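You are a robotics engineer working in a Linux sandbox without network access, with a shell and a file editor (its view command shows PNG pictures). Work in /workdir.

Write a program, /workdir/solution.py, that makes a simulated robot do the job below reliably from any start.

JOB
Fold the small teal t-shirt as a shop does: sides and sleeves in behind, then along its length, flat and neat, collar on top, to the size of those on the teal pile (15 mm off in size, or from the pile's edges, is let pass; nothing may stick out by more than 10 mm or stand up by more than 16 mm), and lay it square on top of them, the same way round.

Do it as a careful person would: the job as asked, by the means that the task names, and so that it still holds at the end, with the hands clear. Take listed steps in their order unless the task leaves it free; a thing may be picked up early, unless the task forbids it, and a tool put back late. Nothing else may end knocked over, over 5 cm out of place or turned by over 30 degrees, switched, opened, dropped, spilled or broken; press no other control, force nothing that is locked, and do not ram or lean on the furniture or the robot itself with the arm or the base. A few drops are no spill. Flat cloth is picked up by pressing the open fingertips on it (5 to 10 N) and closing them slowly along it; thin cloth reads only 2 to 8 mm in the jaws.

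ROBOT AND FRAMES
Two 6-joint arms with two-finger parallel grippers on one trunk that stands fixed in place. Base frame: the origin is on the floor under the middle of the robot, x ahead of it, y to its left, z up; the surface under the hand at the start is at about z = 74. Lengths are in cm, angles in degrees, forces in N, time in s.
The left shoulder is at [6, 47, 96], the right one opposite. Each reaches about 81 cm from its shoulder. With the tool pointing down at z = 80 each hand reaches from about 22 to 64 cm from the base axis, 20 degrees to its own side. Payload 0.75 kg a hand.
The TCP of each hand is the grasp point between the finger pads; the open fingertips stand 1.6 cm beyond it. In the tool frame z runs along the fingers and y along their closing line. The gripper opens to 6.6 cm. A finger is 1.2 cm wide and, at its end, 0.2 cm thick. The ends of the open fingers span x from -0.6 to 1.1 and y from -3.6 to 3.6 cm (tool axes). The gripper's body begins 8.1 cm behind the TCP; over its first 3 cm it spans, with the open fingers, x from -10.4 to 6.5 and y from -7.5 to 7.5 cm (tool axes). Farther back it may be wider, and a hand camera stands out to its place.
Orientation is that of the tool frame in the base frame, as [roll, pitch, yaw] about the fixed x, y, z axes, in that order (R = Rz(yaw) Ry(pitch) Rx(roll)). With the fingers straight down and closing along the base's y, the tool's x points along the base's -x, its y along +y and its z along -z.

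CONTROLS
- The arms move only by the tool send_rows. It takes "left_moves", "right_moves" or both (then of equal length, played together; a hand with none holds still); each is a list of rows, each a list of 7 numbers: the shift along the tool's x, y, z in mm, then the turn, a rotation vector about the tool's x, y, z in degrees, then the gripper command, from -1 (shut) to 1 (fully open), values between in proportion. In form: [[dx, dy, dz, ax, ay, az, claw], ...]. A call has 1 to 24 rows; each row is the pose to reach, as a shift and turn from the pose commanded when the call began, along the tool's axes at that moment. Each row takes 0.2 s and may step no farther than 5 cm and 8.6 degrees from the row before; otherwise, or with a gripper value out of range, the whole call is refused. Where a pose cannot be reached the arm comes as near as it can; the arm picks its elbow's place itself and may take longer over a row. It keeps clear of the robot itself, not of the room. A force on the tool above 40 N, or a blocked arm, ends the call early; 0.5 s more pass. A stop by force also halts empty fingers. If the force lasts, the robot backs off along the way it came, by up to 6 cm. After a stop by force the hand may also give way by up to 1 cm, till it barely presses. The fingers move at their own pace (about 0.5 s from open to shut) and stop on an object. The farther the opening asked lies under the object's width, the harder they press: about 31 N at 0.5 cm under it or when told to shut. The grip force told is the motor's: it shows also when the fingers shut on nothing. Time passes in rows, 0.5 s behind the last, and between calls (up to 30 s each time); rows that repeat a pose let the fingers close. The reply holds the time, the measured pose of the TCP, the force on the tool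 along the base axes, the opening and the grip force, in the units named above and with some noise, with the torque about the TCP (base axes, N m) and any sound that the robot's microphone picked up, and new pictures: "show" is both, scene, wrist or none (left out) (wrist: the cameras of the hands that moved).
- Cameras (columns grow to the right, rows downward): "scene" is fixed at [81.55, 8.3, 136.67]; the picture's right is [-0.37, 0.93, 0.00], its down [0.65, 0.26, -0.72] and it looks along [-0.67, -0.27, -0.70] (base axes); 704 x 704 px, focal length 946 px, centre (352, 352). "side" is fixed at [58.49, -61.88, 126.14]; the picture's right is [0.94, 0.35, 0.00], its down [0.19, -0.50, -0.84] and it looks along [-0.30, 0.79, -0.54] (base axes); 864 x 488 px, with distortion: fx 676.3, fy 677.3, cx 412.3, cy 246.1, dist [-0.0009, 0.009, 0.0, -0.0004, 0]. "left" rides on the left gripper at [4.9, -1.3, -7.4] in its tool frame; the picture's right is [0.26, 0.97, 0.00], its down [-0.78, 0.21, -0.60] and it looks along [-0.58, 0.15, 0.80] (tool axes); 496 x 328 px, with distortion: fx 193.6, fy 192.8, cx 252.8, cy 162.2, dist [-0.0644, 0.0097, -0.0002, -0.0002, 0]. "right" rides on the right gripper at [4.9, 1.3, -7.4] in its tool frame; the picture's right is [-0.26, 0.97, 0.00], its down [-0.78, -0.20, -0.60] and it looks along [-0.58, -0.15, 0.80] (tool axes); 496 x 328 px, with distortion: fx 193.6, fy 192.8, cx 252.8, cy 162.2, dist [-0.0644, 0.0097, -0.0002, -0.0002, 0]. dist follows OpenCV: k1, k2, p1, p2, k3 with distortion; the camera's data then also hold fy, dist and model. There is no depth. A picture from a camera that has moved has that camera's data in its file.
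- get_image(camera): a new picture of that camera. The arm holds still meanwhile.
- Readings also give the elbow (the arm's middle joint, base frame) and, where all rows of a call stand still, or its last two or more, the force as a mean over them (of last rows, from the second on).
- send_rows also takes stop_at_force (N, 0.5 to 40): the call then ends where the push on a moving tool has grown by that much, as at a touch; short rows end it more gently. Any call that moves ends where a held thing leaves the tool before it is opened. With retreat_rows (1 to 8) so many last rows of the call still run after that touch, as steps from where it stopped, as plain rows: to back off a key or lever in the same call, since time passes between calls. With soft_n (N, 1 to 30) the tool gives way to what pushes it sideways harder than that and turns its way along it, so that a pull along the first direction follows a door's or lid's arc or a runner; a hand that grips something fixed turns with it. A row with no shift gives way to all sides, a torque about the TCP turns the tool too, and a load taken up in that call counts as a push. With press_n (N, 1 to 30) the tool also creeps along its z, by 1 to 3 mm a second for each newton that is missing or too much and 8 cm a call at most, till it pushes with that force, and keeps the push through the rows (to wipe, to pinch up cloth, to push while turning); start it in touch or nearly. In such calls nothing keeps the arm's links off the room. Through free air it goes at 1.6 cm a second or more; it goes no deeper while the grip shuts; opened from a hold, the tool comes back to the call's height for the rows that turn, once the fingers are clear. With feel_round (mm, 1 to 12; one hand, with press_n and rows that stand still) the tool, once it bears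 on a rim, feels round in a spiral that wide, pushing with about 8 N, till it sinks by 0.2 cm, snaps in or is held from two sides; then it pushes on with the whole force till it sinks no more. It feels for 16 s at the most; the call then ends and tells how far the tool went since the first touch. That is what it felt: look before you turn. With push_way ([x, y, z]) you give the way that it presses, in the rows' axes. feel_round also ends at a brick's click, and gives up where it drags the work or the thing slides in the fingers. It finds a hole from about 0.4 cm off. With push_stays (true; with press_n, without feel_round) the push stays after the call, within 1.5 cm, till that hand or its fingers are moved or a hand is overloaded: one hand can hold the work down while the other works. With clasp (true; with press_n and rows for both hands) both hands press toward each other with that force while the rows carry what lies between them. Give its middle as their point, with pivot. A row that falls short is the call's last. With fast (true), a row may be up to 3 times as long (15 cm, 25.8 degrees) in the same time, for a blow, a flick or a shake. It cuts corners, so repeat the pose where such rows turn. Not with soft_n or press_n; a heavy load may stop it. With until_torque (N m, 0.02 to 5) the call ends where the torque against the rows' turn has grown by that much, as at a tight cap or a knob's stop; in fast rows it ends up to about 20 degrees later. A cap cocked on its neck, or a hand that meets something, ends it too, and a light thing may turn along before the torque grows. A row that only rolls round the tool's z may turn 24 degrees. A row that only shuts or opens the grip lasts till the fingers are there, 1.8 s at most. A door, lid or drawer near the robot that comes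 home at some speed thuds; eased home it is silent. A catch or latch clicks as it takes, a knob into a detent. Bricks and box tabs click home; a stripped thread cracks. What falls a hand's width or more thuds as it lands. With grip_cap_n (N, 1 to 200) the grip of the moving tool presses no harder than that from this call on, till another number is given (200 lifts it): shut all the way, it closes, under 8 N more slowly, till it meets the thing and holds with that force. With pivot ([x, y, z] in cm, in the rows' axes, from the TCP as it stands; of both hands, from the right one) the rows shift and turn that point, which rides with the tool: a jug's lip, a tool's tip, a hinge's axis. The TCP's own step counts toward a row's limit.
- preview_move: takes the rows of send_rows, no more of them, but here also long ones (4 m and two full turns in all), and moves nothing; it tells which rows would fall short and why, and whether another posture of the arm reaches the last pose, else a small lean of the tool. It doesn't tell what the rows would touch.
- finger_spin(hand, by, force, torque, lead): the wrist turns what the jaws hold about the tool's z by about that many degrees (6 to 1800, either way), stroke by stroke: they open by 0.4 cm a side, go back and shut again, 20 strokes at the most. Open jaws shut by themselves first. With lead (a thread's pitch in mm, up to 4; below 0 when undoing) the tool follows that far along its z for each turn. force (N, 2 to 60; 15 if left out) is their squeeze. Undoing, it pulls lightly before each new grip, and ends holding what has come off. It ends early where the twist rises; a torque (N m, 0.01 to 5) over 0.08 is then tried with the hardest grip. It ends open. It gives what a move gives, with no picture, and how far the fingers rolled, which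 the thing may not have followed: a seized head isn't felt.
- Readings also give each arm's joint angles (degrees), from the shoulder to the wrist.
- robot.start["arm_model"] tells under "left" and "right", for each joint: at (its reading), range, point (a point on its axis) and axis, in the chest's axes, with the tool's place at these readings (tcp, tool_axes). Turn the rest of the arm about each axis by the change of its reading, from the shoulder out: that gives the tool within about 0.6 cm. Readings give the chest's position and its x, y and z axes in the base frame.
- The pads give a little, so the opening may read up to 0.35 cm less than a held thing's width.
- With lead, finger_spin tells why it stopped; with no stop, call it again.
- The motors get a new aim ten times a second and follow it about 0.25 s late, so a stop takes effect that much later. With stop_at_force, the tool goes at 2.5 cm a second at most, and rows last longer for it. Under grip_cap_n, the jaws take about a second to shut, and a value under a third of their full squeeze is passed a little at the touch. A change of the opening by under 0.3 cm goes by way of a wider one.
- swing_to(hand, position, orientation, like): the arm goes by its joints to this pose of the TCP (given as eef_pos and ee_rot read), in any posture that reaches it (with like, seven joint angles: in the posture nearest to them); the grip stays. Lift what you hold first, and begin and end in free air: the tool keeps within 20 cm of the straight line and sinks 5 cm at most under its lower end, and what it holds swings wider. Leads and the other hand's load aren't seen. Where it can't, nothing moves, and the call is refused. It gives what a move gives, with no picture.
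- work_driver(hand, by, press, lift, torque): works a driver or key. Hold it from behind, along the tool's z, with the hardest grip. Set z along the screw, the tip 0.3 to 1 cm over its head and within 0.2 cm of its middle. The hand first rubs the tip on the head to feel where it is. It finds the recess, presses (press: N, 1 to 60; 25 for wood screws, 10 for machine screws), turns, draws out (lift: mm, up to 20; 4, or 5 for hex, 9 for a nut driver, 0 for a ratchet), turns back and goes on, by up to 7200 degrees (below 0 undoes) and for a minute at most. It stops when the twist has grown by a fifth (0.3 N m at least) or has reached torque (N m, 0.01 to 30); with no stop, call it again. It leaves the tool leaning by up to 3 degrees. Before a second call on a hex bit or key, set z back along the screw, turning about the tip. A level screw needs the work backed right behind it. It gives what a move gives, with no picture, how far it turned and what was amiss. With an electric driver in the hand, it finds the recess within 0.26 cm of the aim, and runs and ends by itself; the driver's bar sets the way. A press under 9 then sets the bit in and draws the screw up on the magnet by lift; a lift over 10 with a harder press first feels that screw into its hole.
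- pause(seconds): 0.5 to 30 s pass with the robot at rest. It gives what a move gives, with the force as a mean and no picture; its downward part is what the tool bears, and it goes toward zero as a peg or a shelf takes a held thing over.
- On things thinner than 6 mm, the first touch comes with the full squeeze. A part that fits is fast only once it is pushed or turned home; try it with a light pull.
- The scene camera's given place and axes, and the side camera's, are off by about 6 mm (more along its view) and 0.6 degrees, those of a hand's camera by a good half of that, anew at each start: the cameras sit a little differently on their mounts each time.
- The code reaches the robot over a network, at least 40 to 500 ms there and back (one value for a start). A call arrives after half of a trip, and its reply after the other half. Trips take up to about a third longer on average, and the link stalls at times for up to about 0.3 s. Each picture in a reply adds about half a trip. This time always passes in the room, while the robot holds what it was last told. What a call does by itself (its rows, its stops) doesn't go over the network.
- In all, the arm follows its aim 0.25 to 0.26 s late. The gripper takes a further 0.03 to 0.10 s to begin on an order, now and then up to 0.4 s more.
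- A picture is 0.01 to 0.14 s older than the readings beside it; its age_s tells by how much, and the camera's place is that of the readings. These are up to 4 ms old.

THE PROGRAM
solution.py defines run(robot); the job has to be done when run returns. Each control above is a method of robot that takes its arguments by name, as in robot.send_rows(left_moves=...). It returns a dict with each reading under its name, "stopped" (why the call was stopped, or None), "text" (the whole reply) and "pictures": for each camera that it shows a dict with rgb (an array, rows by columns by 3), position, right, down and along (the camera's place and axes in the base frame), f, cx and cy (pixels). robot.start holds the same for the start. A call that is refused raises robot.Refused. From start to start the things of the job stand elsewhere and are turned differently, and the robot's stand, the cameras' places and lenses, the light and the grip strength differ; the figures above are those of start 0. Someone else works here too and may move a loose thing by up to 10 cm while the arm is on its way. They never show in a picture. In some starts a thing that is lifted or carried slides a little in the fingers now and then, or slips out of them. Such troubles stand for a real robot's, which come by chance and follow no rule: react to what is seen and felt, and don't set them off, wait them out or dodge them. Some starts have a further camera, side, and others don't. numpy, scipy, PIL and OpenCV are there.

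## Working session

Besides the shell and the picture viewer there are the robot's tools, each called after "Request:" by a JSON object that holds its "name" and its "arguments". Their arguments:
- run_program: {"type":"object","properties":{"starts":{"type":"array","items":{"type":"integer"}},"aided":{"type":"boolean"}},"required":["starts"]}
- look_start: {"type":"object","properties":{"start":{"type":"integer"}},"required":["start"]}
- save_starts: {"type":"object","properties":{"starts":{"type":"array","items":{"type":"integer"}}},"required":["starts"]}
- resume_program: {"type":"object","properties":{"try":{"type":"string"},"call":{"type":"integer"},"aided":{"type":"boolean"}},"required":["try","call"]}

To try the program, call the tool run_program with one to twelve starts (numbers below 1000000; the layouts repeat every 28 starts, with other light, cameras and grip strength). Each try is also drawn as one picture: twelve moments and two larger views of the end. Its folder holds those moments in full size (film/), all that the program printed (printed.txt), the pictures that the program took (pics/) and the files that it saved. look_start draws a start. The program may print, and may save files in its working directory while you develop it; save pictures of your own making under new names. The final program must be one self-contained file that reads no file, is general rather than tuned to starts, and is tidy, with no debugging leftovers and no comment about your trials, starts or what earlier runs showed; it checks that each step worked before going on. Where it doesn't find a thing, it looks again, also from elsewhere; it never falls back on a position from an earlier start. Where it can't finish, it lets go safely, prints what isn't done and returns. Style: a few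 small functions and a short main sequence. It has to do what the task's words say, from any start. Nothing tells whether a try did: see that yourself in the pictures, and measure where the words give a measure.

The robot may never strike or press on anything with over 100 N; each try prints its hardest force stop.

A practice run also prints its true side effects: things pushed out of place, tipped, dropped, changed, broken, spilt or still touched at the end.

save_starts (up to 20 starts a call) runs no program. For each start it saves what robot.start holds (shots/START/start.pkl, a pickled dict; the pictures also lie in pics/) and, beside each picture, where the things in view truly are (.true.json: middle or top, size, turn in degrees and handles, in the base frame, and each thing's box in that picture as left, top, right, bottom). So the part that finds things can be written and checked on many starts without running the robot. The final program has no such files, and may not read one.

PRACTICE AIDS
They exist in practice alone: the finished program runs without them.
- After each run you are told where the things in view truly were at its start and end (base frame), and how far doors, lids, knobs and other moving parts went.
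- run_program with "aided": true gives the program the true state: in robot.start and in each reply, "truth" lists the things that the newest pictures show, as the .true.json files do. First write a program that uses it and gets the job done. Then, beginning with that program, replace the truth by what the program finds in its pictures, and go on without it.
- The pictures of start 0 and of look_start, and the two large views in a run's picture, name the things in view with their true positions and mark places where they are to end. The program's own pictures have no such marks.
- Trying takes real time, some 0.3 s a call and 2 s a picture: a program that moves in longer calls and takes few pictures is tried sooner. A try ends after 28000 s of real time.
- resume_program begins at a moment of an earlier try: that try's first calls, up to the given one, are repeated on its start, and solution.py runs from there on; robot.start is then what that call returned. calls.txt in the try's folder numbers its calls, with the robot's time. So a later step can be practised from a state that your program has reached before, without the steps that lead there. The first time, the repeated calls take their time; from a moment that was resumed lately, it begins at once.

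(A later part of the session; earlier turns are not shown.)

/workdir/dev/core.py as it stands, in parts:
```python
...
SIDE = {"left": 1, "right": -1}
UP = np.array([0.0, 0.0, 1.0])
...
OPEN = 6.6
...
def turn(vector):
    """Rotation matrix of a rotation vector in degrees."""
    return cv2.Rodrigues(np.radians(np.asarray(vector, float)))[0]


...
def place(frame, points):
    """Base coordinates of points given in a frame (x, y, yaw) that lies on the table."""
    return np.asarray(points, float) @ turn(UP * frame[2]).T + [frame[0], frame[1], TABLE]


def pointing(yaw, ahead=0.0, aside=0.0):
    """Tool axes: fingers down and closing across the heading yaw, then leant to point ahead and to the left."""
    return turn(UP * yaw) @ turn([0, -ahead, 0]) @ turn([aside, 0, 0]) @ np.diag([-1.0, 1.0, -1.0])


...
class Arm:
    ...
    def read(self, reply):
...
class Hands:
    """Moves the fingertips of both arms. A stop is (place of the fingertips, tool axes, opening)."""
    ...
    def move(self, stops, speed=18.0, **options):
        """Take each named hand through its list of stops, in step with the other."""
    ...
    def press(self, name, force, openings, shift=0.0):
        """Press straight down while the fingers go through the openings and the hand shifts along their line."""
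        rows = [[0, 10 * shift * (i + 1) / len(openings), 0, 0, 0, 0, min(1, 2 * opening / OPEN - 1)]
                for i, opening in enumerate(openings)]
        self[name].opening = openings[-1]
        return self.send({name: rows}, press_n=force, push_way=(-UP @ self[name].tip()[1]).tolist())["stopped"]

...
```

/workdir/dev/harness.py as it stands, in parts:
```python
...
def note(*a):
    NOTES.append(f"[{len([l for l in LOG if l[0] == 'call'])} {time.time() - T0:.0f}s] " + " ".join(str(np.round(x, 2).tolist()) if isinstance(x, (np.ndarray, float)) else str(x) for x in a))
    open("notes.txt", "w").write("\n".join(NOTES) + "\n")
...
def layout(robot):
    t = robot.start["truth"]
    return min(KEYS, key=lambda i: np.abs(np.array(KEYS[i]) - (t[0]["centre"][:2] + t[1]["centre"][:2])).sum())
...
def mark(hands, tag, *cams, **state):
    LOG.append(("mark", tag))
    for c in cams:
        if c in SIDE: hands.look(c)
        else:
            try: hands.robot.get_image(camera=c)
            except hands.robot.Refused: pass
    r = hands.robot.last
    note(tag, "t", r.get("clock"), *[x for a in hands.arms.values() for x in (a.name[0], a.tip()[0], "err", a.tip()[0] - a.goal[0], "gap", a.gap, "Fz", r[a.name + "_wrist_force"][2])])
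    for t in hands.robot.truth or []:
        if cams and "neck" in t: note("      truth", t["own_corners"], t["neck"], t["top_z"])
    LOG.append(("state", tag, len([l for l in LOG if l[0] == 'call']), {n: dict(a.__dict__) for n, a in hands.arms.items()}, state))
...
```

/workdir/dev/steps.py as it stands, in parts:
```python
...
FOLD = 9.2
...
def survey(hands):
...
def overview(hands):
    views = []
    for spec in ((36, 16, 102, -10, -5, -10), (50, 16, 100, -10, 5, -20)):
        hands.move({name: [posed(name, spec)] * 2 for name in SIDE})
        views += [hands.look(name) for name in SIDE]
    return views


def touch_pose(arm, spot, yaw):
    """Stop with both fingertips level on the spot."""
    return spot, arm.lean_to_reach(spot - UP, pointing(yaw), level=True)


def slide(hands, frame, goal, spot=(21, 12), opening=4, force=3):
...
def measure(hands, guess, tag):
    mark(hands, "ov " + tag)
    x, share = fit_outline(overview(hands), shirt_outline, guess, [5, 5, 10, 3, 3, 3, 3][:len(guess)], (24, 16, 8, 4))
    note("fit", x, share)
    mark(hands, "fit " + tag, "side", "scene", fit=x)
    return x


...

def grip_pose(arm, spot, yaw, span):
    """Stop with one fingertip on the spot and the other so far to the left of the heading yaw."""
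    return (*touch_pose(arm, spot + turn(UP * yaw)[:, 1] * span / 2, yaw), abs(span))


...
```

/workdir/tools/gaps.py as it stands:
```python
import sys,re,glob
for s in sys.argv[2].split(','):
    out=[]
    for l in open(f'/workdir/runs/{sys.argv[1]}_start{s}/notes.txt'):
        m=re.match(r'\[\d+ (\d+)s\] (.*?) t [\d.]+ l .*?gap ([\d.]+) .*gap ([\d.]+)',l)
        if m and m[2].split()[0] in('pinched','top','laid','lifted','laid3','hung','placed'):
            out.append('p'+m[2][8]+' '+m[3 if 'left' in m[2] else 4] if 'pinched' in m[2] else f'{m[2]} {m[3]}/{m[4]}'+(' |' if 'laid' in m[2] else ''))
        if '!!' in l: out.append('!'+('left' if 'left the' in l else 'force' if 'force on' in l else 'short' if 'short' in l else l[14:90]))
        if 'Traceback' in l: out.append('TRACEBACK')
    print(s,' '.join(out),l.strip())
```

View /workdir/tmp/a.png

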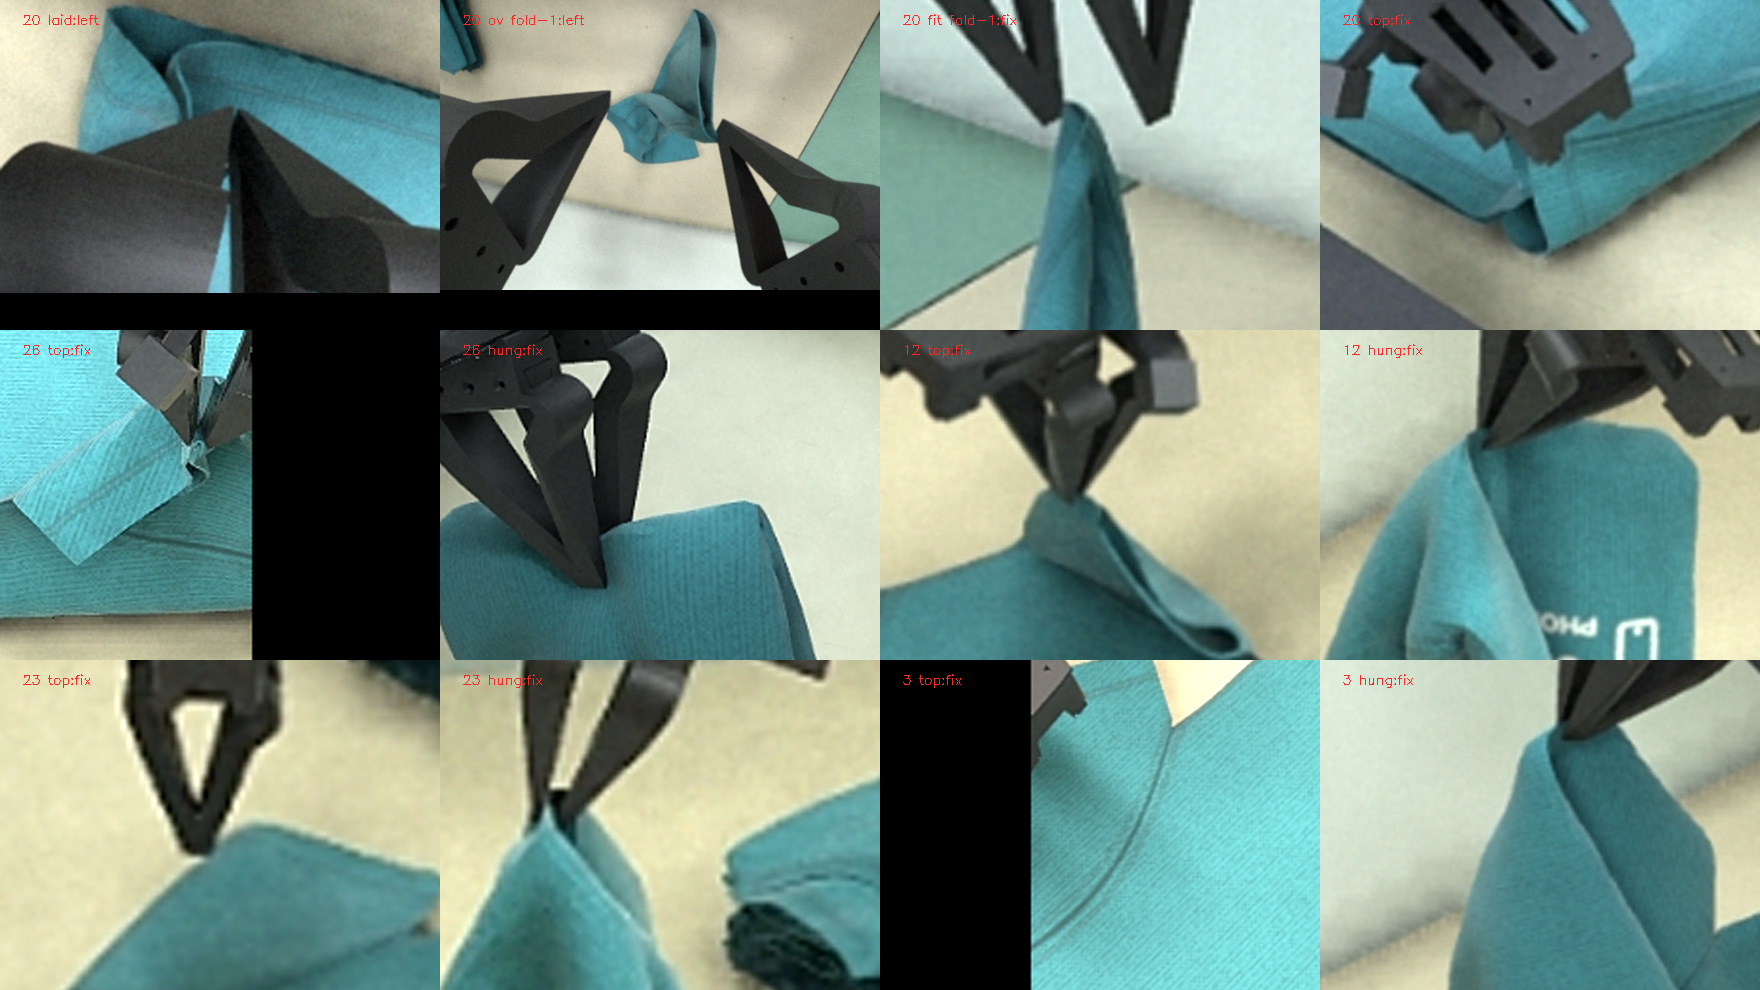

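```bash
cd /workdir && python - <<'E'
s=open('dev/steps.py').read()
s=s.replace("((36, 16, 102, -10, -5, -10), (50, 16, 100, -10, 5, -20))","((35, 12, 98, 90, -10, 0), (51, 12, 96, 90, -10, 0))")
s=s[:s.index('def grip_pose(')]+'''def grip_pose(arm, spot, yaw, span, dip=0.0):
    """Stop with one fingertip on the spot and the other so far to the left of the heading yaw, lower by the angle dip."""
    ahead, left, _ = turn(UP * yaw).T
    outward = (spot - arm.points[1]) * [1, 1, 0]
    tip, rot = touch_pose(arm, spot + left * span / 2 - 0.25 * outward / np.linalg.norm(outward), yaw)
    return tip, turn(-ahead * dip * np.sign(span)) @ rot, abs(span)


def raised(stop, height, ahead=0.0):
    return (stop[0] + [ahead, 0, height], *stop[1:])


def pinch(hands, name, spot, yaw, span, force=5, follow=1.0, dip=0.0):
    """Gather the cloth against the fingertip on the spot; try farther in if the fingers come up empty."""
    arm = hands[name]
    for deeper in (0, 0.5, 1.0):
        if deeper:
            wider = np.sign(span) * deeper
            stop = grip_pose(arm, spot - turn(UP * yaw)[:, 1] * wider, yaw, span + 1.5 * wider, dip)
            hands.move({name: [raised(stop, height) for height in (1.5, 3, 0.9)]}, speed=10)
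        hands.press(name, force, [arm.opening] * 6)
        mark(hands, "pressed " + name, name)
        for _ in range(3):
            steps = list(np.linspace(arm.gap, 0, int(arm.gap / 0.32) + 1)[1:]) + [0, 0]
            if not hands.press(name, force, steps, -follow * np.sign(span) * arm.gap / 2):
                break
        mark(hands, "pinched " + name, name)
        if arm.gap > 0.07:
            return
'''
open('dev/steps.py','w').write(s)
E
cat > dev/side.py <<'E'
HEM = dict(off=((1.9, 12.9), 125, 3.2), small=((1.5, 13.4), 125, 2.8), big=((2.4, 12.2), 125, 4.3), up=((2.6, 13.1), 120, 3.2), diag=((2.0, 13.1), 135, 3.3))
SLV = dict(off=((29.2, 21.9), 80, 2.8), big=((29.1, 21.2), 80, 3.5), cuff=((28.9, 21.6), 112, 2.6), mid=((27.3, 20.9), 122, 2.4), sq=((29.4, 21.6), 92, 3.0))
def fold_side(hands, frame, s, P):
    near, far = ("left", "right") if s < 0 else ("right", "left")
    grips = {far: SLV[P["slv"]], near: HEM[P["hem"]]}
    yaw = lambda n, t=0: frame[2] + s * (grips[n][1] - 90) * (1 - t * {near: P["hmirror"], far: 2}[n])
    args = {n: (place(frame, (u, s * v, 0)), yaw(n), s * g) for n, ((u, v), a, g) in grips.items()}
    at = {n: grip_pose(hands[n], *args[n], P["dip"]) for n in grips}
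    hands.move({far: [raised(at[far], 12)], near: [(np.array([32, -s * 14, 92.]), *at[near][1:])]})
    hands.move({n: [raised(at[n], h, x * (n == near)) for h, x in ((8, 2), (3, 0), (0.9, 0))] for n in grips})
    for n in grips: pinch(hands, n, *args[n], P["force"], P["follow"], P["dip"])
    def arc(n, across, up):
        (u, v), a, g = grips[n]; r = v - FOLD; t = (across + 1) / 2
        p = place(frame, (u, s * (FOLD - across * r + P["short"] * max(across, 0)), up * r + 0.5 + (0.6 + 0.4 * (s > 0 and n == far)) * t))
        R = pointing(yaw(n, t))
        if n == near: R = turn([s * P["roll"] * t, 0, 0]) @ turn(UP * (yaw(n, t) - yaw(n))) @ at[n][1]
        return p, R, 0
    hands.move({n: [arc(n, *d) for d in ((-0.85, 0.4), (-0.45, 0.72), (0, 0.78))] for n in grips}, speed=10)
    mark(hands, "top")
    for _ in range(2):
        if not hands.move({n: [arc(n, *d) for d in ((0.45, 0.42), (0.8, 0.08), (1, 0))[_:]] for n in grips}, speed=10): break
    mark(hands, "laid", "left", "right")
    stops = {}
    for n in grips:
        p, R, _ = arc(n, 1, 0); out = turn(UP * frame[2]) @ [0, -s, 0]; g = 2.6
        stops[n] = [(p + UP * 0.1 + out * 0.3, R, g), (p + UP * 0.2 + out * 1.0, R, g), (p + UP * 0.3 + out * (1 + P["brush"]), R, g), (p + out * (1.5 + P["brush"]) + UP * 6, R, g)]
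    hands.move(stops, speed=7)
    hands.move({n: [(stops[n][-1][0] + UP * 8 + [0, SIDE[n] * 20, 0], pointing(0), OPEN)] for n in grips})
SIDE_BASE = dict(hem="off", slv="off", force=5, follow=1.0, dip=2.5, hmirror=1.1, roll=25, brush=2, short=0.6)
E
cat > dev/e6.py <<'E'
VAR = {1: {}, 3: dict(dip=0), 8: dict(dip=5), 10: dict(hem="small", slv="cuff"), 12: dict(hem="big", slv="big"), 26: dict(hem="up", slv="mid"), 2: dict(hem="diag", slv="sq"),
       7: dict(brush=0, hmirror=0), 5: dict(brush=4, hmirror=2, slv="sq"), 20: dict(hem="small", slv="mid", dip=5, roll=45), 23: dict(hem="up", slv="cuff", force=3.5, roll=45), 13: dict(hem="big", slv="big", dip=5, follow=1.6)}
def experiment(robot):
    P = {**SIDE_BASE, **VAR[layout(robot)]}; note(P)
    hands = Hands(robot)
    frame = survey(hands)
    goal = np.array([27, 0.6, 0])
    slide(hands, frame, goal)
    x = measure(hands, goal, "slid")
    for s in (-1, 1):
        fold_side(hands, x[:3], s, P)
        x = measure(hands, np.r_[x, 9, 9], f"fold{s}")
E
sed -i 's/mark(hands, "fit " + tag, "side", "scene", fit=x)/mark(hands, "fit " + tag, fit=x)/' dev/steps.py
sed -i 's/if cams and "neck" in t/if (cams or tag[:3] == "fit") and "neck" in t/' dev/harness.py
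cat dev/core.py dev/steps.py dev/harness.py dev/side.py dev/e6.py > solution.py; (python tools/dry.py 1 20 2 5 &  python tools/dry.py 13 26 7 23; wait)
```

```text
1 sim time 142 [91 6s]       truth [[22.7, -18.9, 74.2] 
20 sim time 93 [58 6s] Traceback (most recent call last fold_side(hands, x[:3], s, P) | if not hands.move({n: [arc(n, *d) for d in ((0.45, 0.42), (0.8, 0.08), (1, 0))[_:]] for n  | aims = {name: np.array([self[name].aim] + self[name].aims_for(paths[name])) for name in st | before, q = q, self.joints_for(tip, rot, q) | raise Trouble(f"the {self.name} arm has no posture for {tip.round()}") | sol.Trouble: the left arm has no posture for [28. -5. 75.] | 
2 sim time 144 [91 6s]       truth [[24.9, -22.8, 74.2] 
5 sim time 143 [91 9s]       truth [[24.9, -12.8, 74.2] 
13 sim time 146 [91 7s]       truth [[24.9, -27.8, 74.2] 
26 sim time 142 [91 7s]       truth [[24.9, -17.8, 74.2] 
7 sim time 144 [91 10s]       truth [[24.9, -22.8, 74.2 
23 sim time 93 [58 5s] Traceback (most recent call last fold_side(hands, x[:3], s, P) | if not hands.move({n: [arc(n, *d) for d in ((0.45, 0.42), (0.8, 0.08), (1, 0))[_:]] for n  | aims = {name: np.array([self[name].aim] + self[name].aims_for(paths[name])) for name in st | before, q = q, self.joints_for(tip, rot, q) | raise Trouble(f"the {self.name} arm has no posture for {tip.round()}") | sol.Trouble: the left arm has no posture for [30. -6. 75.] | 
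```

```bash
cd /workdir && sed -i 's/dip=5, roll=45/dip=5, roll=0/; s/force=3.5, roll=45/force=3.5, roll=33/' dev/e6.py && cat dev/core.py dev/steps.py dev/harness.py dev/side.py dev/e6.py > solution.py; python tools/dry.py 23
```

```text
23 sim time 142 [91 5s]       truth [[27.6, -10.8, 74.2] 
```

Request:
{"name": "run_program", "arguments": {"starts": [1,3,8,10,12,26,2,7,5,20,23,13], "aided": true}}

```text
start 1: the program ran to its end; ended at 169 s after 96 calls; force stops 0; side effects: none; picture: runs/009_start1/film.png
truly, at the start (base frame, cm): small teal t-shirt middle [42.5, -3.0, 74.2], its own corners (two of the hem, then the upper outer ends) [[22.7, -18.9, 74.2], [21.3, 11.2, 74.3], [51.6, 20.5, 74.3], [53.6, -25.5, 74.3]], the middle of its top edge [60.5, -2.2, 74.2], 100% lying open; folded teal t-shirt middle [34.5, -43.9, 79.1], turned -87.0 degrees; folded teal t-shirt middle [33.9, -43.7, 77.0], turned -86.0 degrees; folded teal t-shirt middle [34.6, -44.4, 75.0], turned -89.0 degrees
truly, at the end (base frame, cm): small teal t-shirt middle [46.1, -0.4, 74.7], its own corners (two of the hem, then the upper outer ends) [[28.7, -7.6, 74.7], [27.6, 2.4, 75.6], [56.7, -4.1, 75.6], [55.7, 4.5, 75.4]], the middle of its top edge [63.9, -0.1, 74.2], 55% lying open; folded teal t-shirt middle [34.5, -43.9, 79.1], turned -87.0 degrees; folded teal t-shirt middle [33.9, -43.7, 77.0], turned -86.0 degrees; folded teal t-shirt middle [34.6, -44.4, 75.0], turned -89.0 degrees

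start 3: the program ran to its end; ended at 175 s after 96 calls; force stops 0; side effects: none; picture: runs/009_start3/film.png
truly, at the start (base frame, cm): small teal t-shirt middle [44.9, -2.0, 74.2], its own corners (two of the hem, then the upper outer ends) [[24.9, -17.8, 74.2], [23.9, 12.4, 74.3], [54.2, 21.4, 74.3], [55.8, -24.6, 74.3]], the middle of its top edge [62.9, -1.4, 74.2], 100% lying open; folded teal t-shirt middle [35.8, -37.5, 79.1], turned -80.0 degrees; folded teal t-shirt middle [35.2, -37.3, 77.0], turned -79.0 degrees; folded teal t-shirt middle [35.9, -37.7, 75.0], turned -81.0 degrees
truly, at the end (base frame, cm): small teal t-shirt middle [47.8, 0.2, 74.8], its own corners (two of the hem, then the upper outer ends) [[27.2, -5.7, 75.5], [29.8, 2.9, 76.0], [58.4, -2.5, 76.0], [56.4, 1.8, 75.3]], the middle of its top edge [65.7, 0.8, 74.2], 54% lying open; folded teal t-shirt middle [35.8, -37.5, 79.1], turned -80.0 degrees; folded teal t-shirt middle [35.2, -37.3, 77.0], turned -79.0 degrees; folded teal t-shirt middle [35.9, -37.7, 75.0], turned -81.0 degrees

start 8: the program ran to its end; ended at 161 s after 101 calls; force stops 0; side effects: none; picture: runs/009_start8/film.png
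truly, at the start (base frame, cm): small teal t-shirt middle [43.6, -1.8, 74.2], its own corners (two of the hem, then the upper outer ends) [[25.3, -19.5, 74.2], [21.2, 10.3, 74.3], [50.5, 22.3, 74.3], [56.7, -23.3, 74.3]], the middle of its top edge [61.4, 0.6, 74.2], 100% lying open; folded teal t-shirt middle [35.0, -37.4, 79.1], turned -95.0 degrees; folded teal t-shirt middle [34.4, -37.4, 77.0], turned -94.0 degrees; folded teal t-shirt middle [34.9, -38.0, 75.0], turned -96.0 degrees
truly, at the end (base frame, cm): small teal t-shirt middle [47.5, 1.4, 74.8], its own corners (two of the hem, then the upper outer ends) [[28.4, -3.9, 74.9], [29.0, 2.8, 75.6], [58.3, -3.7, 75.6], [54.5, 5.9, 75.0]], the middle of its top edge [65.4, 2.0, 74.2], 49% lying open; folded teal t-shirt middle [35.0, -37.4, 79.1], turned -95.0 degrees; folded teal t-shirt middle [34.4, -37.4, 77.0], turned -94.0 degrees; folded teal t-shirt middle [34.9, -38.0, 75.0], turned -96.0 degrees

start 10: the program ran to its end; ended at 155 s after 96 calls; force stops 0; side effects: none; picture: runs/009_start10/film.png
truly, at the start (base frame, cm): small teal t-shirt middle [44.9, -2.0, 74.2], its own corners (two of the hem, then the upper outer ends) [[24.9, -17.8, 74.2], [23.9, 12.4, 74.3], [54.2, 21.4, 74.3], [55.8, -24.6, 74.3]], the middle of its top edge [62.9, -1.4, 74.2], 100% lying open; folded teal t-shirt middle [40.2, -38.5, 79.1], turned -114.0 degrees; folded teal t-shirt middle [39.3, -38.4, 77.0], turned -113.0 degrees; folded teal t-shirt middle [39.6, -39.1, 75.0], turned -115.0 degrees
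truly, at the end (base frame, cm): small teal t-shirt middle [47.4, -1.2, 74.7], its own corners (two of the hem, then the upper outer ends) [[28.2, -5.2, 76.4], [28.2, 3.8, 75.9], [57.1, -4.9, 76.2], [57.7, 0.8, 75.4]], the middle of its top edge [65.1, -1.9, 74.2], 58% lying open; folded teal t-shirt middle [40.2, -38.5, 79.1], turned -114.0 degrees; folded teal t-shirt middle [39.3, -38.4, 77.0], turned -113.0 degrees; folded teal t-shirt middle [39.6, -39.1, 75.0], turned -115.0 degrees

start 12: the program ran to its end; ended at 161 s after 91 calls; force stops 0; side effects: none; picture: runs/009_start12/film.png
truly, at the start (base frame, cm): small teal t-shirt middle [44.9, -2.0, 74.2], its own corners (two of the hem, then the upper outer ends) [[24.9, -17.8, 74.2], [23.9, 12.4, 74.3], [54.2, 21.4, 74.3], [55.8, -24.6, 74.3]], the middle of its top edge [62.9, -1.4, 74.2], 100% lying open; folded teal t-shirt middle [45.5, -37.9, 79.1], turned -71.0 degrees; folded teal t-shirt middle [44.9, -37.7, 77.0], turned -70.0 degrees; folded teal t-shirt middle [45.7, -38.0, 75.0], turned -72.0 degrees
truly, at the end (base frame, cm): small teal t-shirt middle [46.4, -0.4, 74.7], its own corners (two of the hem, then the upper outer ends) [[27.0, -3.5, 75.6], [28.1, 4.4, 75.8], [56.4, -5.0, 76.2], [56.3, 3.6, 75.3]], the middle of its top edge [64.1, -1.5, 74.2], 54% lying open; folded teal t-shirt middle [45.5, -37.9, 79.1], turned -71.0 degrees; folded teal t-shirt middle [44.9, -37.7, 77.0], turned -70.0 degrees; folded teal t-shirt middle [45.7, -38.0, 75.0], turned -72.0 degrees

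start 26: the program ran to its end; ended at 140 s after 91 calls; force stops 0; side effects: none; picture: runs/009_start26/film.png
truly, at the start (base frame, cm): small teal t-shirt middle [44.9, -2.0, 74.2], its own corners (two of the hem, then the upper outer ends) [[24.9, -17.8, 74.2], [23.9, 12.4, 74.3], [54.2, 21.4, 74.3], [55.8, -24.6, 74.3]], the middle of its top edge [62.9, -1.4, 74.2], 100% lying open; folded teal t-shirt middle [36.0, -37.2, 79.1], turned -73.0 degrees; folded teal t-shirt middle [35.4, -37.0, 77.0], turned -72.0 degrees; folded teal t-shirt middle [36.2, -37.3, 75.0], turned -75.0 degrees
truly, at the end (base frame, cm): small teal t-shirt middle [48.6, -1.0, 74.7], its own corners (two of the hem, then the upper outer ends) [[29.6, -6.2, 76.0], [29.8, 3.7, 75.7], [58.0, -4.7, 75.7], [58.2, 2.1, 74.6]], the middle of its top edge [66.5, -1.2, 74.2], 58% lying open; folded teal t-shirt middle [36.0, -37.2, 79.1], turned -73.0 degrees; folded teal t-shirt middle [35.4, -37.0, 77.0], turned -72.0 degrees; folded teal t-shirt middle [36.2, -37.3, 75.0], turned -75.0 degrees

start 2: the program ran to its end; ended at 191 s after 101 calls; force stops 0; side effects: none; picture: runs/009_start2/film.png
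truly, at the start (base frame, cm): small teal t-shirt middle [44.9, -7.0, 74.2], its own corners (two of the hem, then the upper outer ends) [[24.9, -22.8, 74.2], [23.9, 7.4, 74.3], [54.2, 16.4, 74.3], [55.8, -29.6, 74.3]], the middle of its top edge [62.9, -6.4, 74.2], 100% lying open; folded teal t-shirt middle [33.1, -36.4, 79.1], turned -89.0 degrees; folded teal t-shirt middle [32.6, -36.3, 77.0], turned -88.0 degrees; folded teal t-shirt middle [33.2, -36.9, 75.0], turned -91.0 degrees
truly, at the end (base frame, cm): small teal t-shirt middle [47.1, -0.4, 74.8], its own corners (two of the hem, then the upper outer ends) [[29.2, -7.0, 76.5], [28.5, 2.3, 75.6], [57.7, -4.6, 75.6], [57.2, 1.8, 75.6]], the middle of its top edge [64.6, -0.7, 74.2], 52% lying open; folded teal t-shirt middle [33.1, -36.4, 79.1], turned -89.0 degrees; folded teal t-shirt middle [32.6, -36.3, 77.0], turned -88.0 degrees; folded teal t-shirt middle [33.2, -36.9, 75.0], turned -91.0 degrees

start 7: the program ran to its end; ended at 155 s after 91 calls; force stops 0; side effects: none; picture: runs/009_start7/film.png
truly, at the start (base frame, cm): small teal t-shirt middle [44.9, -7.0, 74.2], its own corners (two of the hem, then the upper outer ends) [[24.9, -22.8, 74.2], [23.9, 7.4, 74.3], [54.2, 16.4, 74.3], [55.8, -29.6, 74.3]], the middle of its top edge [62.9, -6.4, 74.2], 100% lying open; folded teal t-shirt middle [40.0, -40.5, 79.1], turned -106.0 degrees; folded teal t-shirt middle [39.2, -40.4, 77.0], turned -105.0 degrees; folded teal t-shirt middle [39.6, -41.1, 75.0], turned -108.0 degrees
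truly, at the end (base frame, cm): small teal t-shirt middle [46.9, 2.2, 74.5], its own corners (two of the hem, then the upper outer ends) [[29.2, -9.6, 75.0], [27.1, 5.2, 75.4], [52.5, 23.6, 75.0], [55.9, 3.6, 75.4]], the middle of its top edge [64.7, 3.3, 74.2], 77% lying open; folded teal t-shirt middle [40.0, -40.5, 79.1], turned -106.0 degrees; folded teal t-shirt middle [39.2, -40.4, 77.0], turned -105.0 degrees; folded teal t-shirt middle [39.6, -41.1, 75.0], turned -108.0 degrees

start 5: the program ran to its end; ended at 117 s after 61 calls; force stops 0; side effects: gift tee is still touched; picture: runs/009_start5/film.png
truly, at the start (base frame, cm): small teal t-shirt middle [44.9, 3.0, 74.2], its own corners (two of the hem, then the upper outer ends) [[24.9, -12.8, 74.2], [23.9, 17.4, 74.3], [54.2, 26.4, 74.3], [55.8, -19.6, 74.3]], the middle of its top edge [62.9, 3.6, 74.2], 100% lying open; folded teal t-shirt middle [44.8, -35.6, 79.1], turned -100.0 degrees; folded teal t-shirt middle [44.1, -35.5, 77.0], turned -99.0 degrees; folded teal t-shirt middle [44.6, -36.1, 75.0], turned -101.0 degrees
truly, at the end (base frame, cm): small teal t-shirt middle [46.5, 3.2, 74.5], its own corners (two of the hem, then the upper outer ends) [[26.9, -6.0, 74.8], [25.8, 15.0, 74.2], [55.9, 23.8, 74.3], [57.3, 3.6, 76.0]], the middle of its top edge [64.3, 1.3, 74.2], 80% lying open; folded teal t-shirt middle [44.1, -35.5, 77.0], turned -99.0 degrees; folded teal t-shirt middle [44.8, -35.6, 79.1], turned -100.0 degrees; folded teal t-shirt middle [44.6, -36.1, 75.0], turned -101.0 degrees
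ppend((tip, self[name].lean_to_reach(tip, rot), b[2]))
                             ~~~~~~~~~~~~~~~~~~~~~~~~^^^^^^^^^^
  File "solution.py", line 117, in lean_to_reach
    raise Trouble(f"the {self.name} hand cannot reach {tip.round()}")
<run_path>.Trouble: the right hand cannot reach [56.  9. 75.]

start 20: the program ran to its end; ended at 151 s after 101 calls; force stops 0; side effects: none; picture: runs/009_start20/film.png
truly, at the start (base frame, cm): small teal t-shirt middle [42.3, -2.2, 74.2], its own corners (two of the hem, then the upper outer ends) [[21.4, -16.7, 74.2], [22.2, 13.4, 74.3], [53.0, 20.5, 74.3], [51.8, -25.5, 74.3]], the middle of its top edge [60.3, -2.7, 74.2], 100% lying open; folded teal t-shirt middle [31.5, -41.1, 79.1], turned -97.0 degrees; folded teal t-shirt middle [30.9, -41.0, 77.0], turned -96.0 degrees; folded teal t-shirt middle [31.3, -41.6, 75.0], turned -99.0 degrees
truly, at the end (base frame, cm): small teal t-shirt middle [46.9, -1.3, 74.7], its own corners (two of the hem, then the upper outer ends) [[28.7, -6.4, 74.9], [27.7, 6.9, 75.7], [55.8, -4.3, 77.2], [55.4, -1.3, 76.0]], the middle of its top edge [64.8, -1.8, 74.2], 59% lying open; folded teal t-shirt middle [31.5, -41.1, 79.1], turned -97.0 degrees; folded teal t-shirt middle [30.9, -41.0, 77.0], turned -96.0 degrees; folded teal t-shirt middle [31.3, -41.6, 75.0], turned -99.0 degrees

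start 23: the program ran to its end; ended at 143 s after 91 calls; force stops 0; side effects: none; picture: runs/009_start23/film.png
truly, at the start (base frame, cm): small teal t-shirt middle [47.4, 5.2, 74.2], its own corners (two of the hem, then the upper outer ends) [[27.6, -10.8, 74.2], [26.2, 19.3, 74.3], [56.3, 28.7, 74.3], [58.6, -17.3, 74.3]], the middle of its top edge [65.4, 6.1, 74.2], 100% lying open; folded teal t-shirt middle [39.6, -36.6, 79.1], turned -54.0 degrees; folded teal t-shirt middle [38.9, -37.6, 77.0], turned -53.0 degrees; folded teal t-shirt middle [39.7, -37.5, 75.0], turned -55.0 degrees
truly, at the end (base frame, cm): small teal t-shirt middle [49.0, -1.5, 74.7], its own corners (two of the hem, then the upper outer ends) [[30.0, -3.8, 74.9], [30.2, 5.0, 75.1], [58.2, -4.4, 76.1], [59.5, -0.5, 75.9]], the middle of its top edge [66.7, -3.4, 74.2], 58% lying open; folded teal t-shirt middle [39.6, -36.6, 79.1], turned -54.0 degrees; folded teal t-shirt middle [38.9, -37.6, 77.0], turned -53.0 degrees; folded teal t-shirt middle [39.7, -37.5, 75.0], turned -55.0 degrees

start 13: the program ran to its end; ended at 169 s after 91 calls; force stops 0; side effects: none; picture: runs/009_start13/film.png
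truly, at the start (base frame, cm): small teal t-shirt middle [44.9, -12.0, 74.2], its own corners (two of the hem, then the upper outer ends) [[24.9, -27.8, 74.2], [23.9, 2.4, 74.3], [54.2, 11.4, 74.3], [55.8, -34.6, 74.3]], the middle of its top edge [62.9, -11.4, 74.2], 100% lying open; folded teal t-shirt middle [44.8, -47.9, 79.1], turned -93.0 degrees; folded teal t-shirt middle [44.2, -47.9, 77.0], turned -92.0 degrees; folded teal t-shirt middle [44.7, -48.4, 75.0], turned -95.0 degrees
truly, at the end (base frame, cm): small teal t-shirt middle [47.4, -1.1, 74.7], its own corners (two of the hem, then the upper outer ends) [[29.6, -4.4, 75.9], [29.1, 4.4, 75.9], [57.4, -3.7, 76.0], [56.6, 1.5, 75.2]], the middle of its top edge [65.0, -2.2, 74.2], 56% lying open; folded teal t-shirt middle [44.8, -47.9, 79.1], turned -93.0 degrees; folded teal t-shirt middle [44.2, -47.9, 77.0], turned -92.0 degrees; folded teal t-shirt middle [44.7, -48.4, 75.0], turned -95.0 degrees
```

```bash
cd /workdir; S=1,3,8,10,12,26,2,7,5,20,23,13; python tools/gaps.py 009 $S; for s in ${S//,/ }; do echo $s $(grep "] fit \[" runs/009_start$s/notes.txt | tail -n 2 | cut -d' ' -f4-); done; python tools/show.py tmp/a.png 6 290 009 $S ov:"ov fold1"@23,69,-14,14,74.5
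```

```text
1 pr 0.19 pl 0.0 pl 0.19 top 0.19/0.19 laid 0.19/0.19 | pl 0.22 pr 0.24 top 0.19/0.24 laid 0.19/0.24 | [96 973s] end
3 pr 0.0 pr 0.2 pl 0.17 !left top 0.0/0.2 laid 0.0/0.17 | pl 0.2 pr 0.36 top 0.2/0.36 laid 0.17/0.33 | [96 975s] end
8 pr 0.0 pr 0.0 pr 0.35 pl 0.22 top 0.22/0.35 laid 0.22/0.35 | pl 0.22 pr 0.38 top 0.22/0.26 laid 0.22/0.26 | [101 969s] end
10 pr 0.21 pl 0.0 pl 0.21 top 0.21/0.21 laid 0.21/0.21 | pl 0.21 pr 0.21 top 0.21/0.21 laid 0.21/0.21 | [96 908s] end
12 pr 0.22 pl 0.41 top 0.41/0.22 laid 0.41/0.22 | pl 0.22 pr 0.3 top 0.22/0.3 laid 0.22/0.3 | [91 890s] end
26 pr 0.22 pl 0.21 top 0.2/0.22 laid 0.2/0.22 | pl 0.22 pr 0.28 top 0.22/0.28 laid 0.22/0.27 | [91 862s] end
2 pr 0.0 pr 0.36 pl 0.0 pl 0.24 top 0.24/0.33 laid 0.24/0.33 | pl 0.24 !short pr 0.3 top 0.24/0.27 laid 0.21/0.27 | [101 1082s] end
7 pr 0.21 pl 0.15 top 0.1/0.19 laid 0.08/0.19 | pl 0.17 pr 0.29 !left top 0.0/0.29 laid 0.0/0.29 | [91 870s] end
5 pr 0.21 pl 0.13 !left top 0.0/0.21 laid 0.0/0.18 | TRACEBACK [61 564s] end
20 pr 0.0 pr 0.46 pl 0.0 pl 0.18 top 0.16/0.46 laid 0.16/0.46 | !short pl 0.48 !short pr 0.18 !left top 0.18/0.0 laid 0.18/0.0 | [101 928s] end
23 pr 0.19 pl 0.23 top 0.23/0.17 laid 0.23/0.17 | pl 0.25 pr 0.25 top 0.25/0.25 laid 0.25/0.25 | [91 799s] end
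13 pr 0.16 pl 0.39 top 0.38/0.16 laid 0.36/0.16 | pl 0.23 pr 0.29 top 0.23/0.27 laid 0.22/0.27 | [91 1077s] end
1 [25.97, -2.58, 3.53, 7.92, 8.32] 0.89 [25.67, -2.34, 3.4, 7.36, 8.35, 9.64, 9.46] 0.91
3 [27.71, -1.27, 6.32, 6.01, 7.44] 0.82 [27.63, -0.0, 0.5, 8.14, 9.04, 6.75, 10.19] 0.9
8 [27.79, -2.89, 6.83, 7.62, 5.64] 0.77 [27.5, -2.28, 4.41, 6.73, 5.63, 9.3, 8.97] 0.88
10 [27.07, -2.18, 6.09, 7.98, 9.0] 0.86 [27.36, -0.96, -0.24, 7.89, 10.3, 9.36, 8.42] 0.87
12 [26.28, -1.37, 1.68, 8.18, 8.12] 0.89 [26.13, -0.02, -3.49, 8.03, 7.72, 8.56, 9.62] 0.92
26 [27.55, -1.7, 6.51, 8.54, 8.2] 0.81 [28.41, -0.46, -0.21, 9.34, 10.04, 9.22, 8.53] 0.88
2 [26.66, -3.06, 5.81, 6.76, 5.38] 0.77 [26.98, -2.91, 1.48, 5.44, 6.9, 9.84, 10.34] 0.81
7 [27.69, -2.01, 4.45, 9.98, 7.5] 0.77 [28.14, -4.14, 6.58, 8.98, 6.69, 11.65, 10.93] 0.53
5 [26.56, 1.33, -0.71] 0.7
20 [26.41, -2.03, 5.11, 8.99, 6.25] 0.84 [27.2, -2.45, -0.66, 8.71, 7.07, 11.74, 10.33] 0.87
23 [27.36, -0.45, 4.69, 7.66, 8.28] 0.84 [28.69, 0.17, -3.72, 8.27, 9.64, 9.61, 8.99] 0.87
13 [26.79, -2.34, 6.21, 8.56, 8.48] 0.83 [26.9, -0.19, -0.63, 8.85, 10.56, 8.3, 8.08] 0.84
```

View /workdir/tmp/a.png

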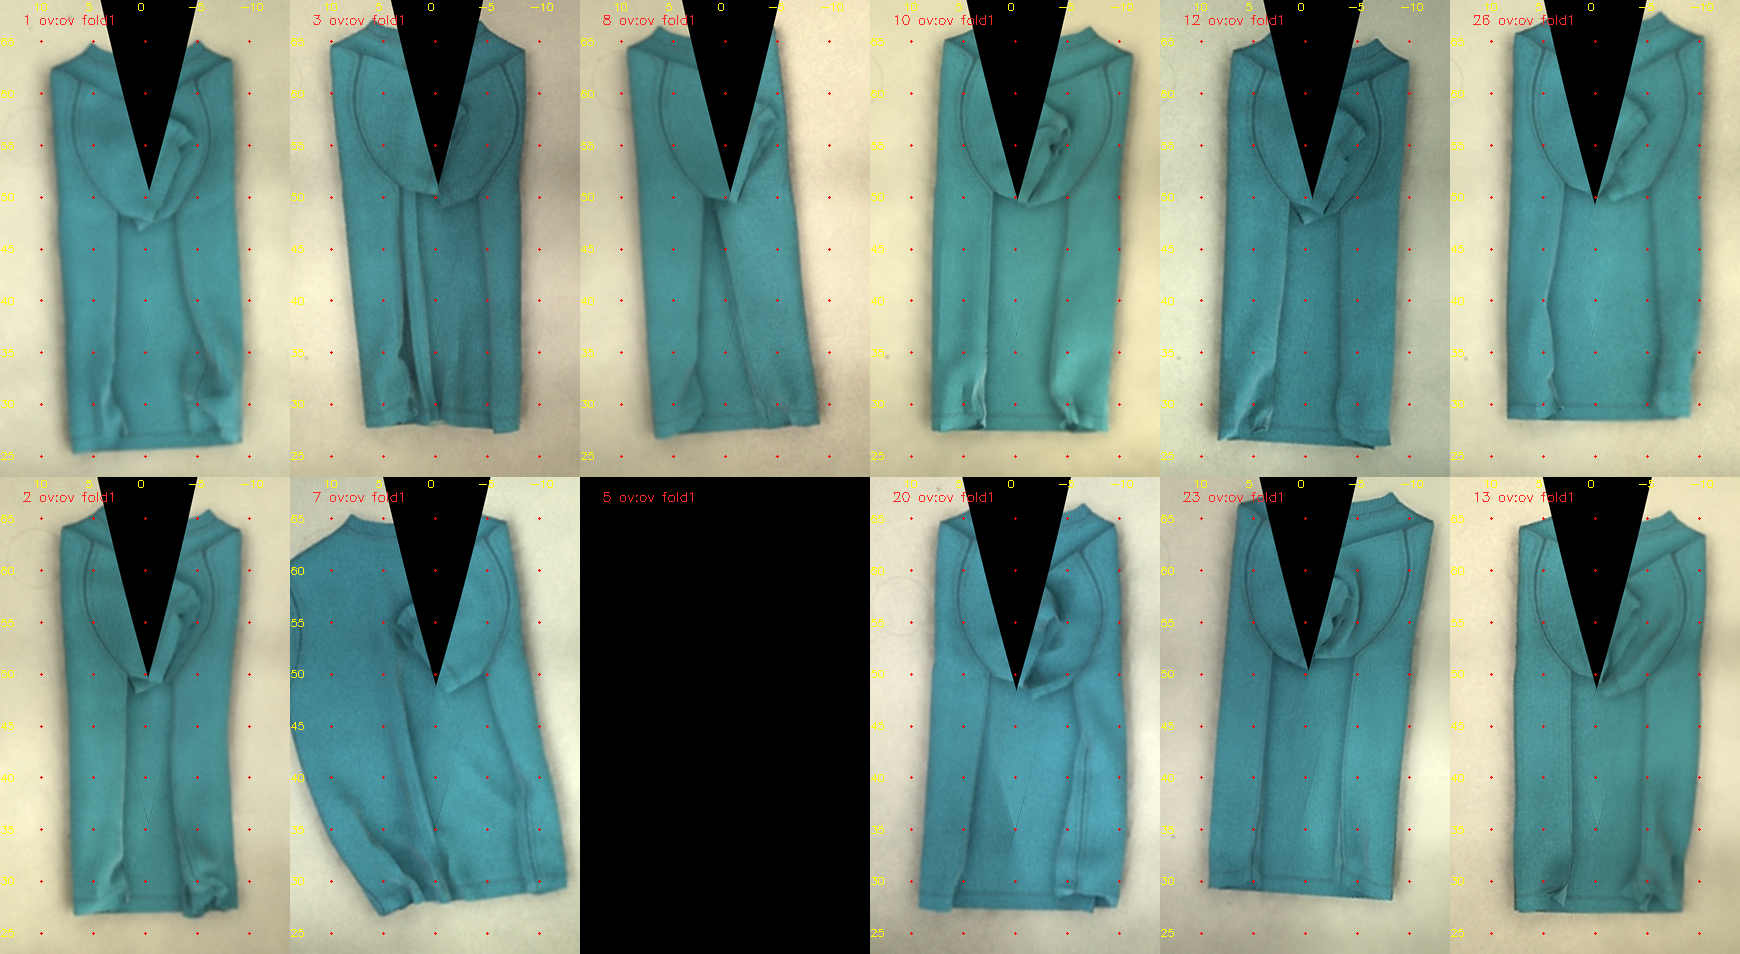

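```bash
cd /workdir && for s in 26 23; do grep -A1 -E "fit slid|pressed|pinched|laid|fit fold-1" runs/009_start$s/notes.txt | grep -v '^--' | head -14 | cut -d']' -f2- | sed -E 's/ t [0-9.]+//; s/Fz [-0-9.]+//g' | paste - - | cut -c1-290; grep "] fit \[" runs/009_start$s/notes.txt | head -1; grep "top t" runs/009_start$s/notes.txt | cut -c1-170; done; L=@160,80,320,190; R=@180,80,340,190; python tools/show.py tmp/a.png 8 215 009 26,23,20,2 "pressed right:right$R" "pinched right:right$R" "pressed left:left$L" "pinched left:left$L" laid:left@120,40,360,205 laid:right@140,40,380,205 "pressed left+:left$L" "pinched left+:left$L"
```

```text
 fit slid l [51.11, 12.09, 96.45] err [0.11, 0.09, 0.45] gap 6.59  r [50.78, -12.41, 96.5] err [-0.22, -0.41, 0.5] gap 6.59 	       truth [[27.9, -15.5, 74.2], [26.4, 14.6, 74.2], [56.8, 23.6, 74.2], [57.4, -22.4, 74.2]] [65.1, 0.7, 74.2] 74.9
 pressed right l [28.9, -14.81, 75.61] err [-0.32, -0.33, 0.71] gap 3.21  r [54.25, -21.6, 74.27] err [0.07, -0.13, -0.63] gap 2.37 	       truth [[27.9, -15.5, 74.2], [26.4, 14.6, 74.2], [56.8, 23.6, 74.2], [57.4, -22.3, 74.2]] [65.1, 0.7, 74.2] 74.9
 pinched right l [28.89, -14.78, 75.56] err [-0.33, -0.31, 0.66] gap 3.21  r [54.91, -20.86, 74.32] err [0.74, 0.61, -0.58] gap 0.22 	       truth [[27.9, -15.5, 74.2], [26.5, 14.6, 74.2], [56.9, 23.4, 74.2], [57.3, -22.2, 74.8]] [65.0, 0.4, 74.2] 75.3
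 pressed left l [28.98, -14.94, 74.72] err [-0.23, -0.46, -0.18] gap 3.22  r [54.91, -20.87, 74.32] err [0.73, 0.59, -0.58] gap 0.22 	       truth [[28.0, -15.5, 74.3], [26.4, 14.5, 74.2], [56.9, 23.4, 74.2], [57.3, -22.2, 74.9]] [65.0, 0.4, 74.2] 75.3
 pinched left l [29.46, -14.56, 74.78] err [0.24, -0.09, -0.12] gap 0.21  r [54.95, -20.85, 74.34] err [0.77, 0.62, -0.56] gap 0.22 	       truth [[29.0, -14.5, 74.3], [25.8, 13.4, 74.2], [55.9, 23.1, 74.2], [57.3, -22.2, 74.8]] [64.9, 0.5, 74.2] 75.3
 laid l [30.27, -6.09, 76.11] err [0.44, 0.01, 1.01] gap 0.2  r [54.28, 2.24, 74.7] err [0.01, -0.24, -0.4] gap 0.22 	       truth [[29.8, -6.4, 75.6], [25.7, 13.4, 74.2], [55.4, 23.8, 74.2], [56.3, 3.1, 76.1]] [65.1, 2.5, 74.2] 77.3
 fit fold-1 l [50.99, 12.24, 95.84] err [-0.01, 0.24, -0.16] gap 6.59  r [50.84, -12.14, 96.3] err [-0.16, -0.14, 0.3] gap 6.59 	       truth [[29.6, -6.2, 75.9], [25.8, 13.3, 74.2], [55.1, 24.6, 74.2], [56.6, 5.8, 75.7]] [65.4, 3.4, 74.2] 77.0
[47 222s] fit [27.05, -0.29, 1.82] 0.83
[58 465s] top t 93.1 l [29.87, -8.42, 78.2] err [-0.07, 0.99, 0.36] gap 0.2 Fz -6.0 r [54.32, -8.29, 84.2] err [-0.31, 0.33, 0.27] gap 0.22 Fz -2.5
[80 753s] top t 126.7 l [53.46, 10.32, 83.61] err [-0.17, -0.21, -0.52] gap 0.22 Fz 2.2 r [29.33, 6.63, 78.35] err [0.24, -1.1, 0.51] gap 0.28 Fz -4.7
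 fit slid l [51.14, 12.14, 96.72] err [0.14, 0.14, 0.72] gap 6.59  r [50.95, -12.23, 96.15] err [-0.05, -0.23, 0.15] gap 6.59 	       truth [[27.1, -13.7, 74.2], [27.8, 16.4, 74.2], [57.1, 24.2, 74.2], [57.8, -21.8, 74.2]] [65.4, 1.3, 74.2] 74.7
 pressed right l [28.77, -12.61, 74.75] err [0.05, 0.08, -0.15] gap 3.19  r [55.29, -21.78, 74.23] err [0.17, -0.15, -0.67] gap 2.56 	       truth [[27.2, -13.7, 74.2], [27.8, 16.4, 74.2], [57.1, 24.2, 74.2], [57.9, -21.8, 74.1]] [65.4, 1.3, 74.2] 74.7
 pinched right l [28.78, -12.61, 74.74] err [0.06, 0.08, -0.16] gap 3.19  r [55.65, -21.02, 74.3] err [0.53, 0.61, -0.6] gap 0.19 	       truth [[27.2, -13.7, 74.2], [27.9, 16.4, 74.3], [57.6, 23.6, 74.2], [57.7, -21.9, 74.2]] [65.4, 0.6, 74.2] 75.4
 pressed left l [28.86, -12.99, 74.65] err [0.14, -0.31, -0.25] gap 3.21  r [55.69, -21.0, 74.32] err [0.57, 0.64, -0.58] gap 0.19 	       truth [[27.3, -14.0, 74.2], [27.6, 16.1, 74.2], [57.6, 23.6, 74.2], [57.7, -21.9, 74.2]] [65.4, 0.6, 74.2] 75.3
 pinched left l [29.33, -12.2, 74.63] err [0.61, 0.48, -0.27] gap 0.23  r [55.72, -21.0, 74.3] err [0.59, 0.64, -0.6] gap 0.19 	       truth [[28.6, -12.1, 74.4], [26.3, 14.4, 74.3], [56.4, 23.1, 74.2], [57.7, -21.9, 74.2]] [65.0, 0.4, 74.2] 75.8
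 laid l [29.98, -4.32, 75.69] err [0.27, 0.02, 0.59] gap 0.23  r [56.28, 4.05, 75.39] err [0.19, 0.17, 0.29] gap 0.17 	       truth [[29.2, -4.7, 75.5], [26.3, 14.4, 74.3], [56.4, 23.1, 74.1], [58.2, 4.1, 76.2]] [64.9, 0.4, 74.2] 77.1
 fit fold-1 l [51.06, 11.93, 95.71] err [0.06, -0.07, -0.29] gap 6.59  r [50.91, -12.04, 95.94] err [-0.09, -0.04, -0.06] gap 6.57 	       truth [[29.4, -4.0, 74.9], [26.2, 14.3, 74.2], [56.1, 24.6, 74.2], [58.5, 5.7, 75.6]] [65.4, 2.8, 74.2] 76.6
[47 153s] fit [27.17, 1.59, -0.61] 0.81
[58 413s] top t 94.0 l [29.62, -6.91, 78.03] err [-0.06, 0.74, 0.19] gap 0.23 Fz -5.7 r [55.39, -7.66, 83.52] err [-0.59, 0.25, -0.96] gap 0.17 Fz -1.3
[80 692s] top t 129.0 l [55.41, 10.56, 85.27] err [-0.01, -0.53, 0.6] gap 0.25 Fz 0.2 r [29.47, 7.97, 78.1] err [0.27, -0.96, 0.26] gap 0.25 Fz -4.9
```

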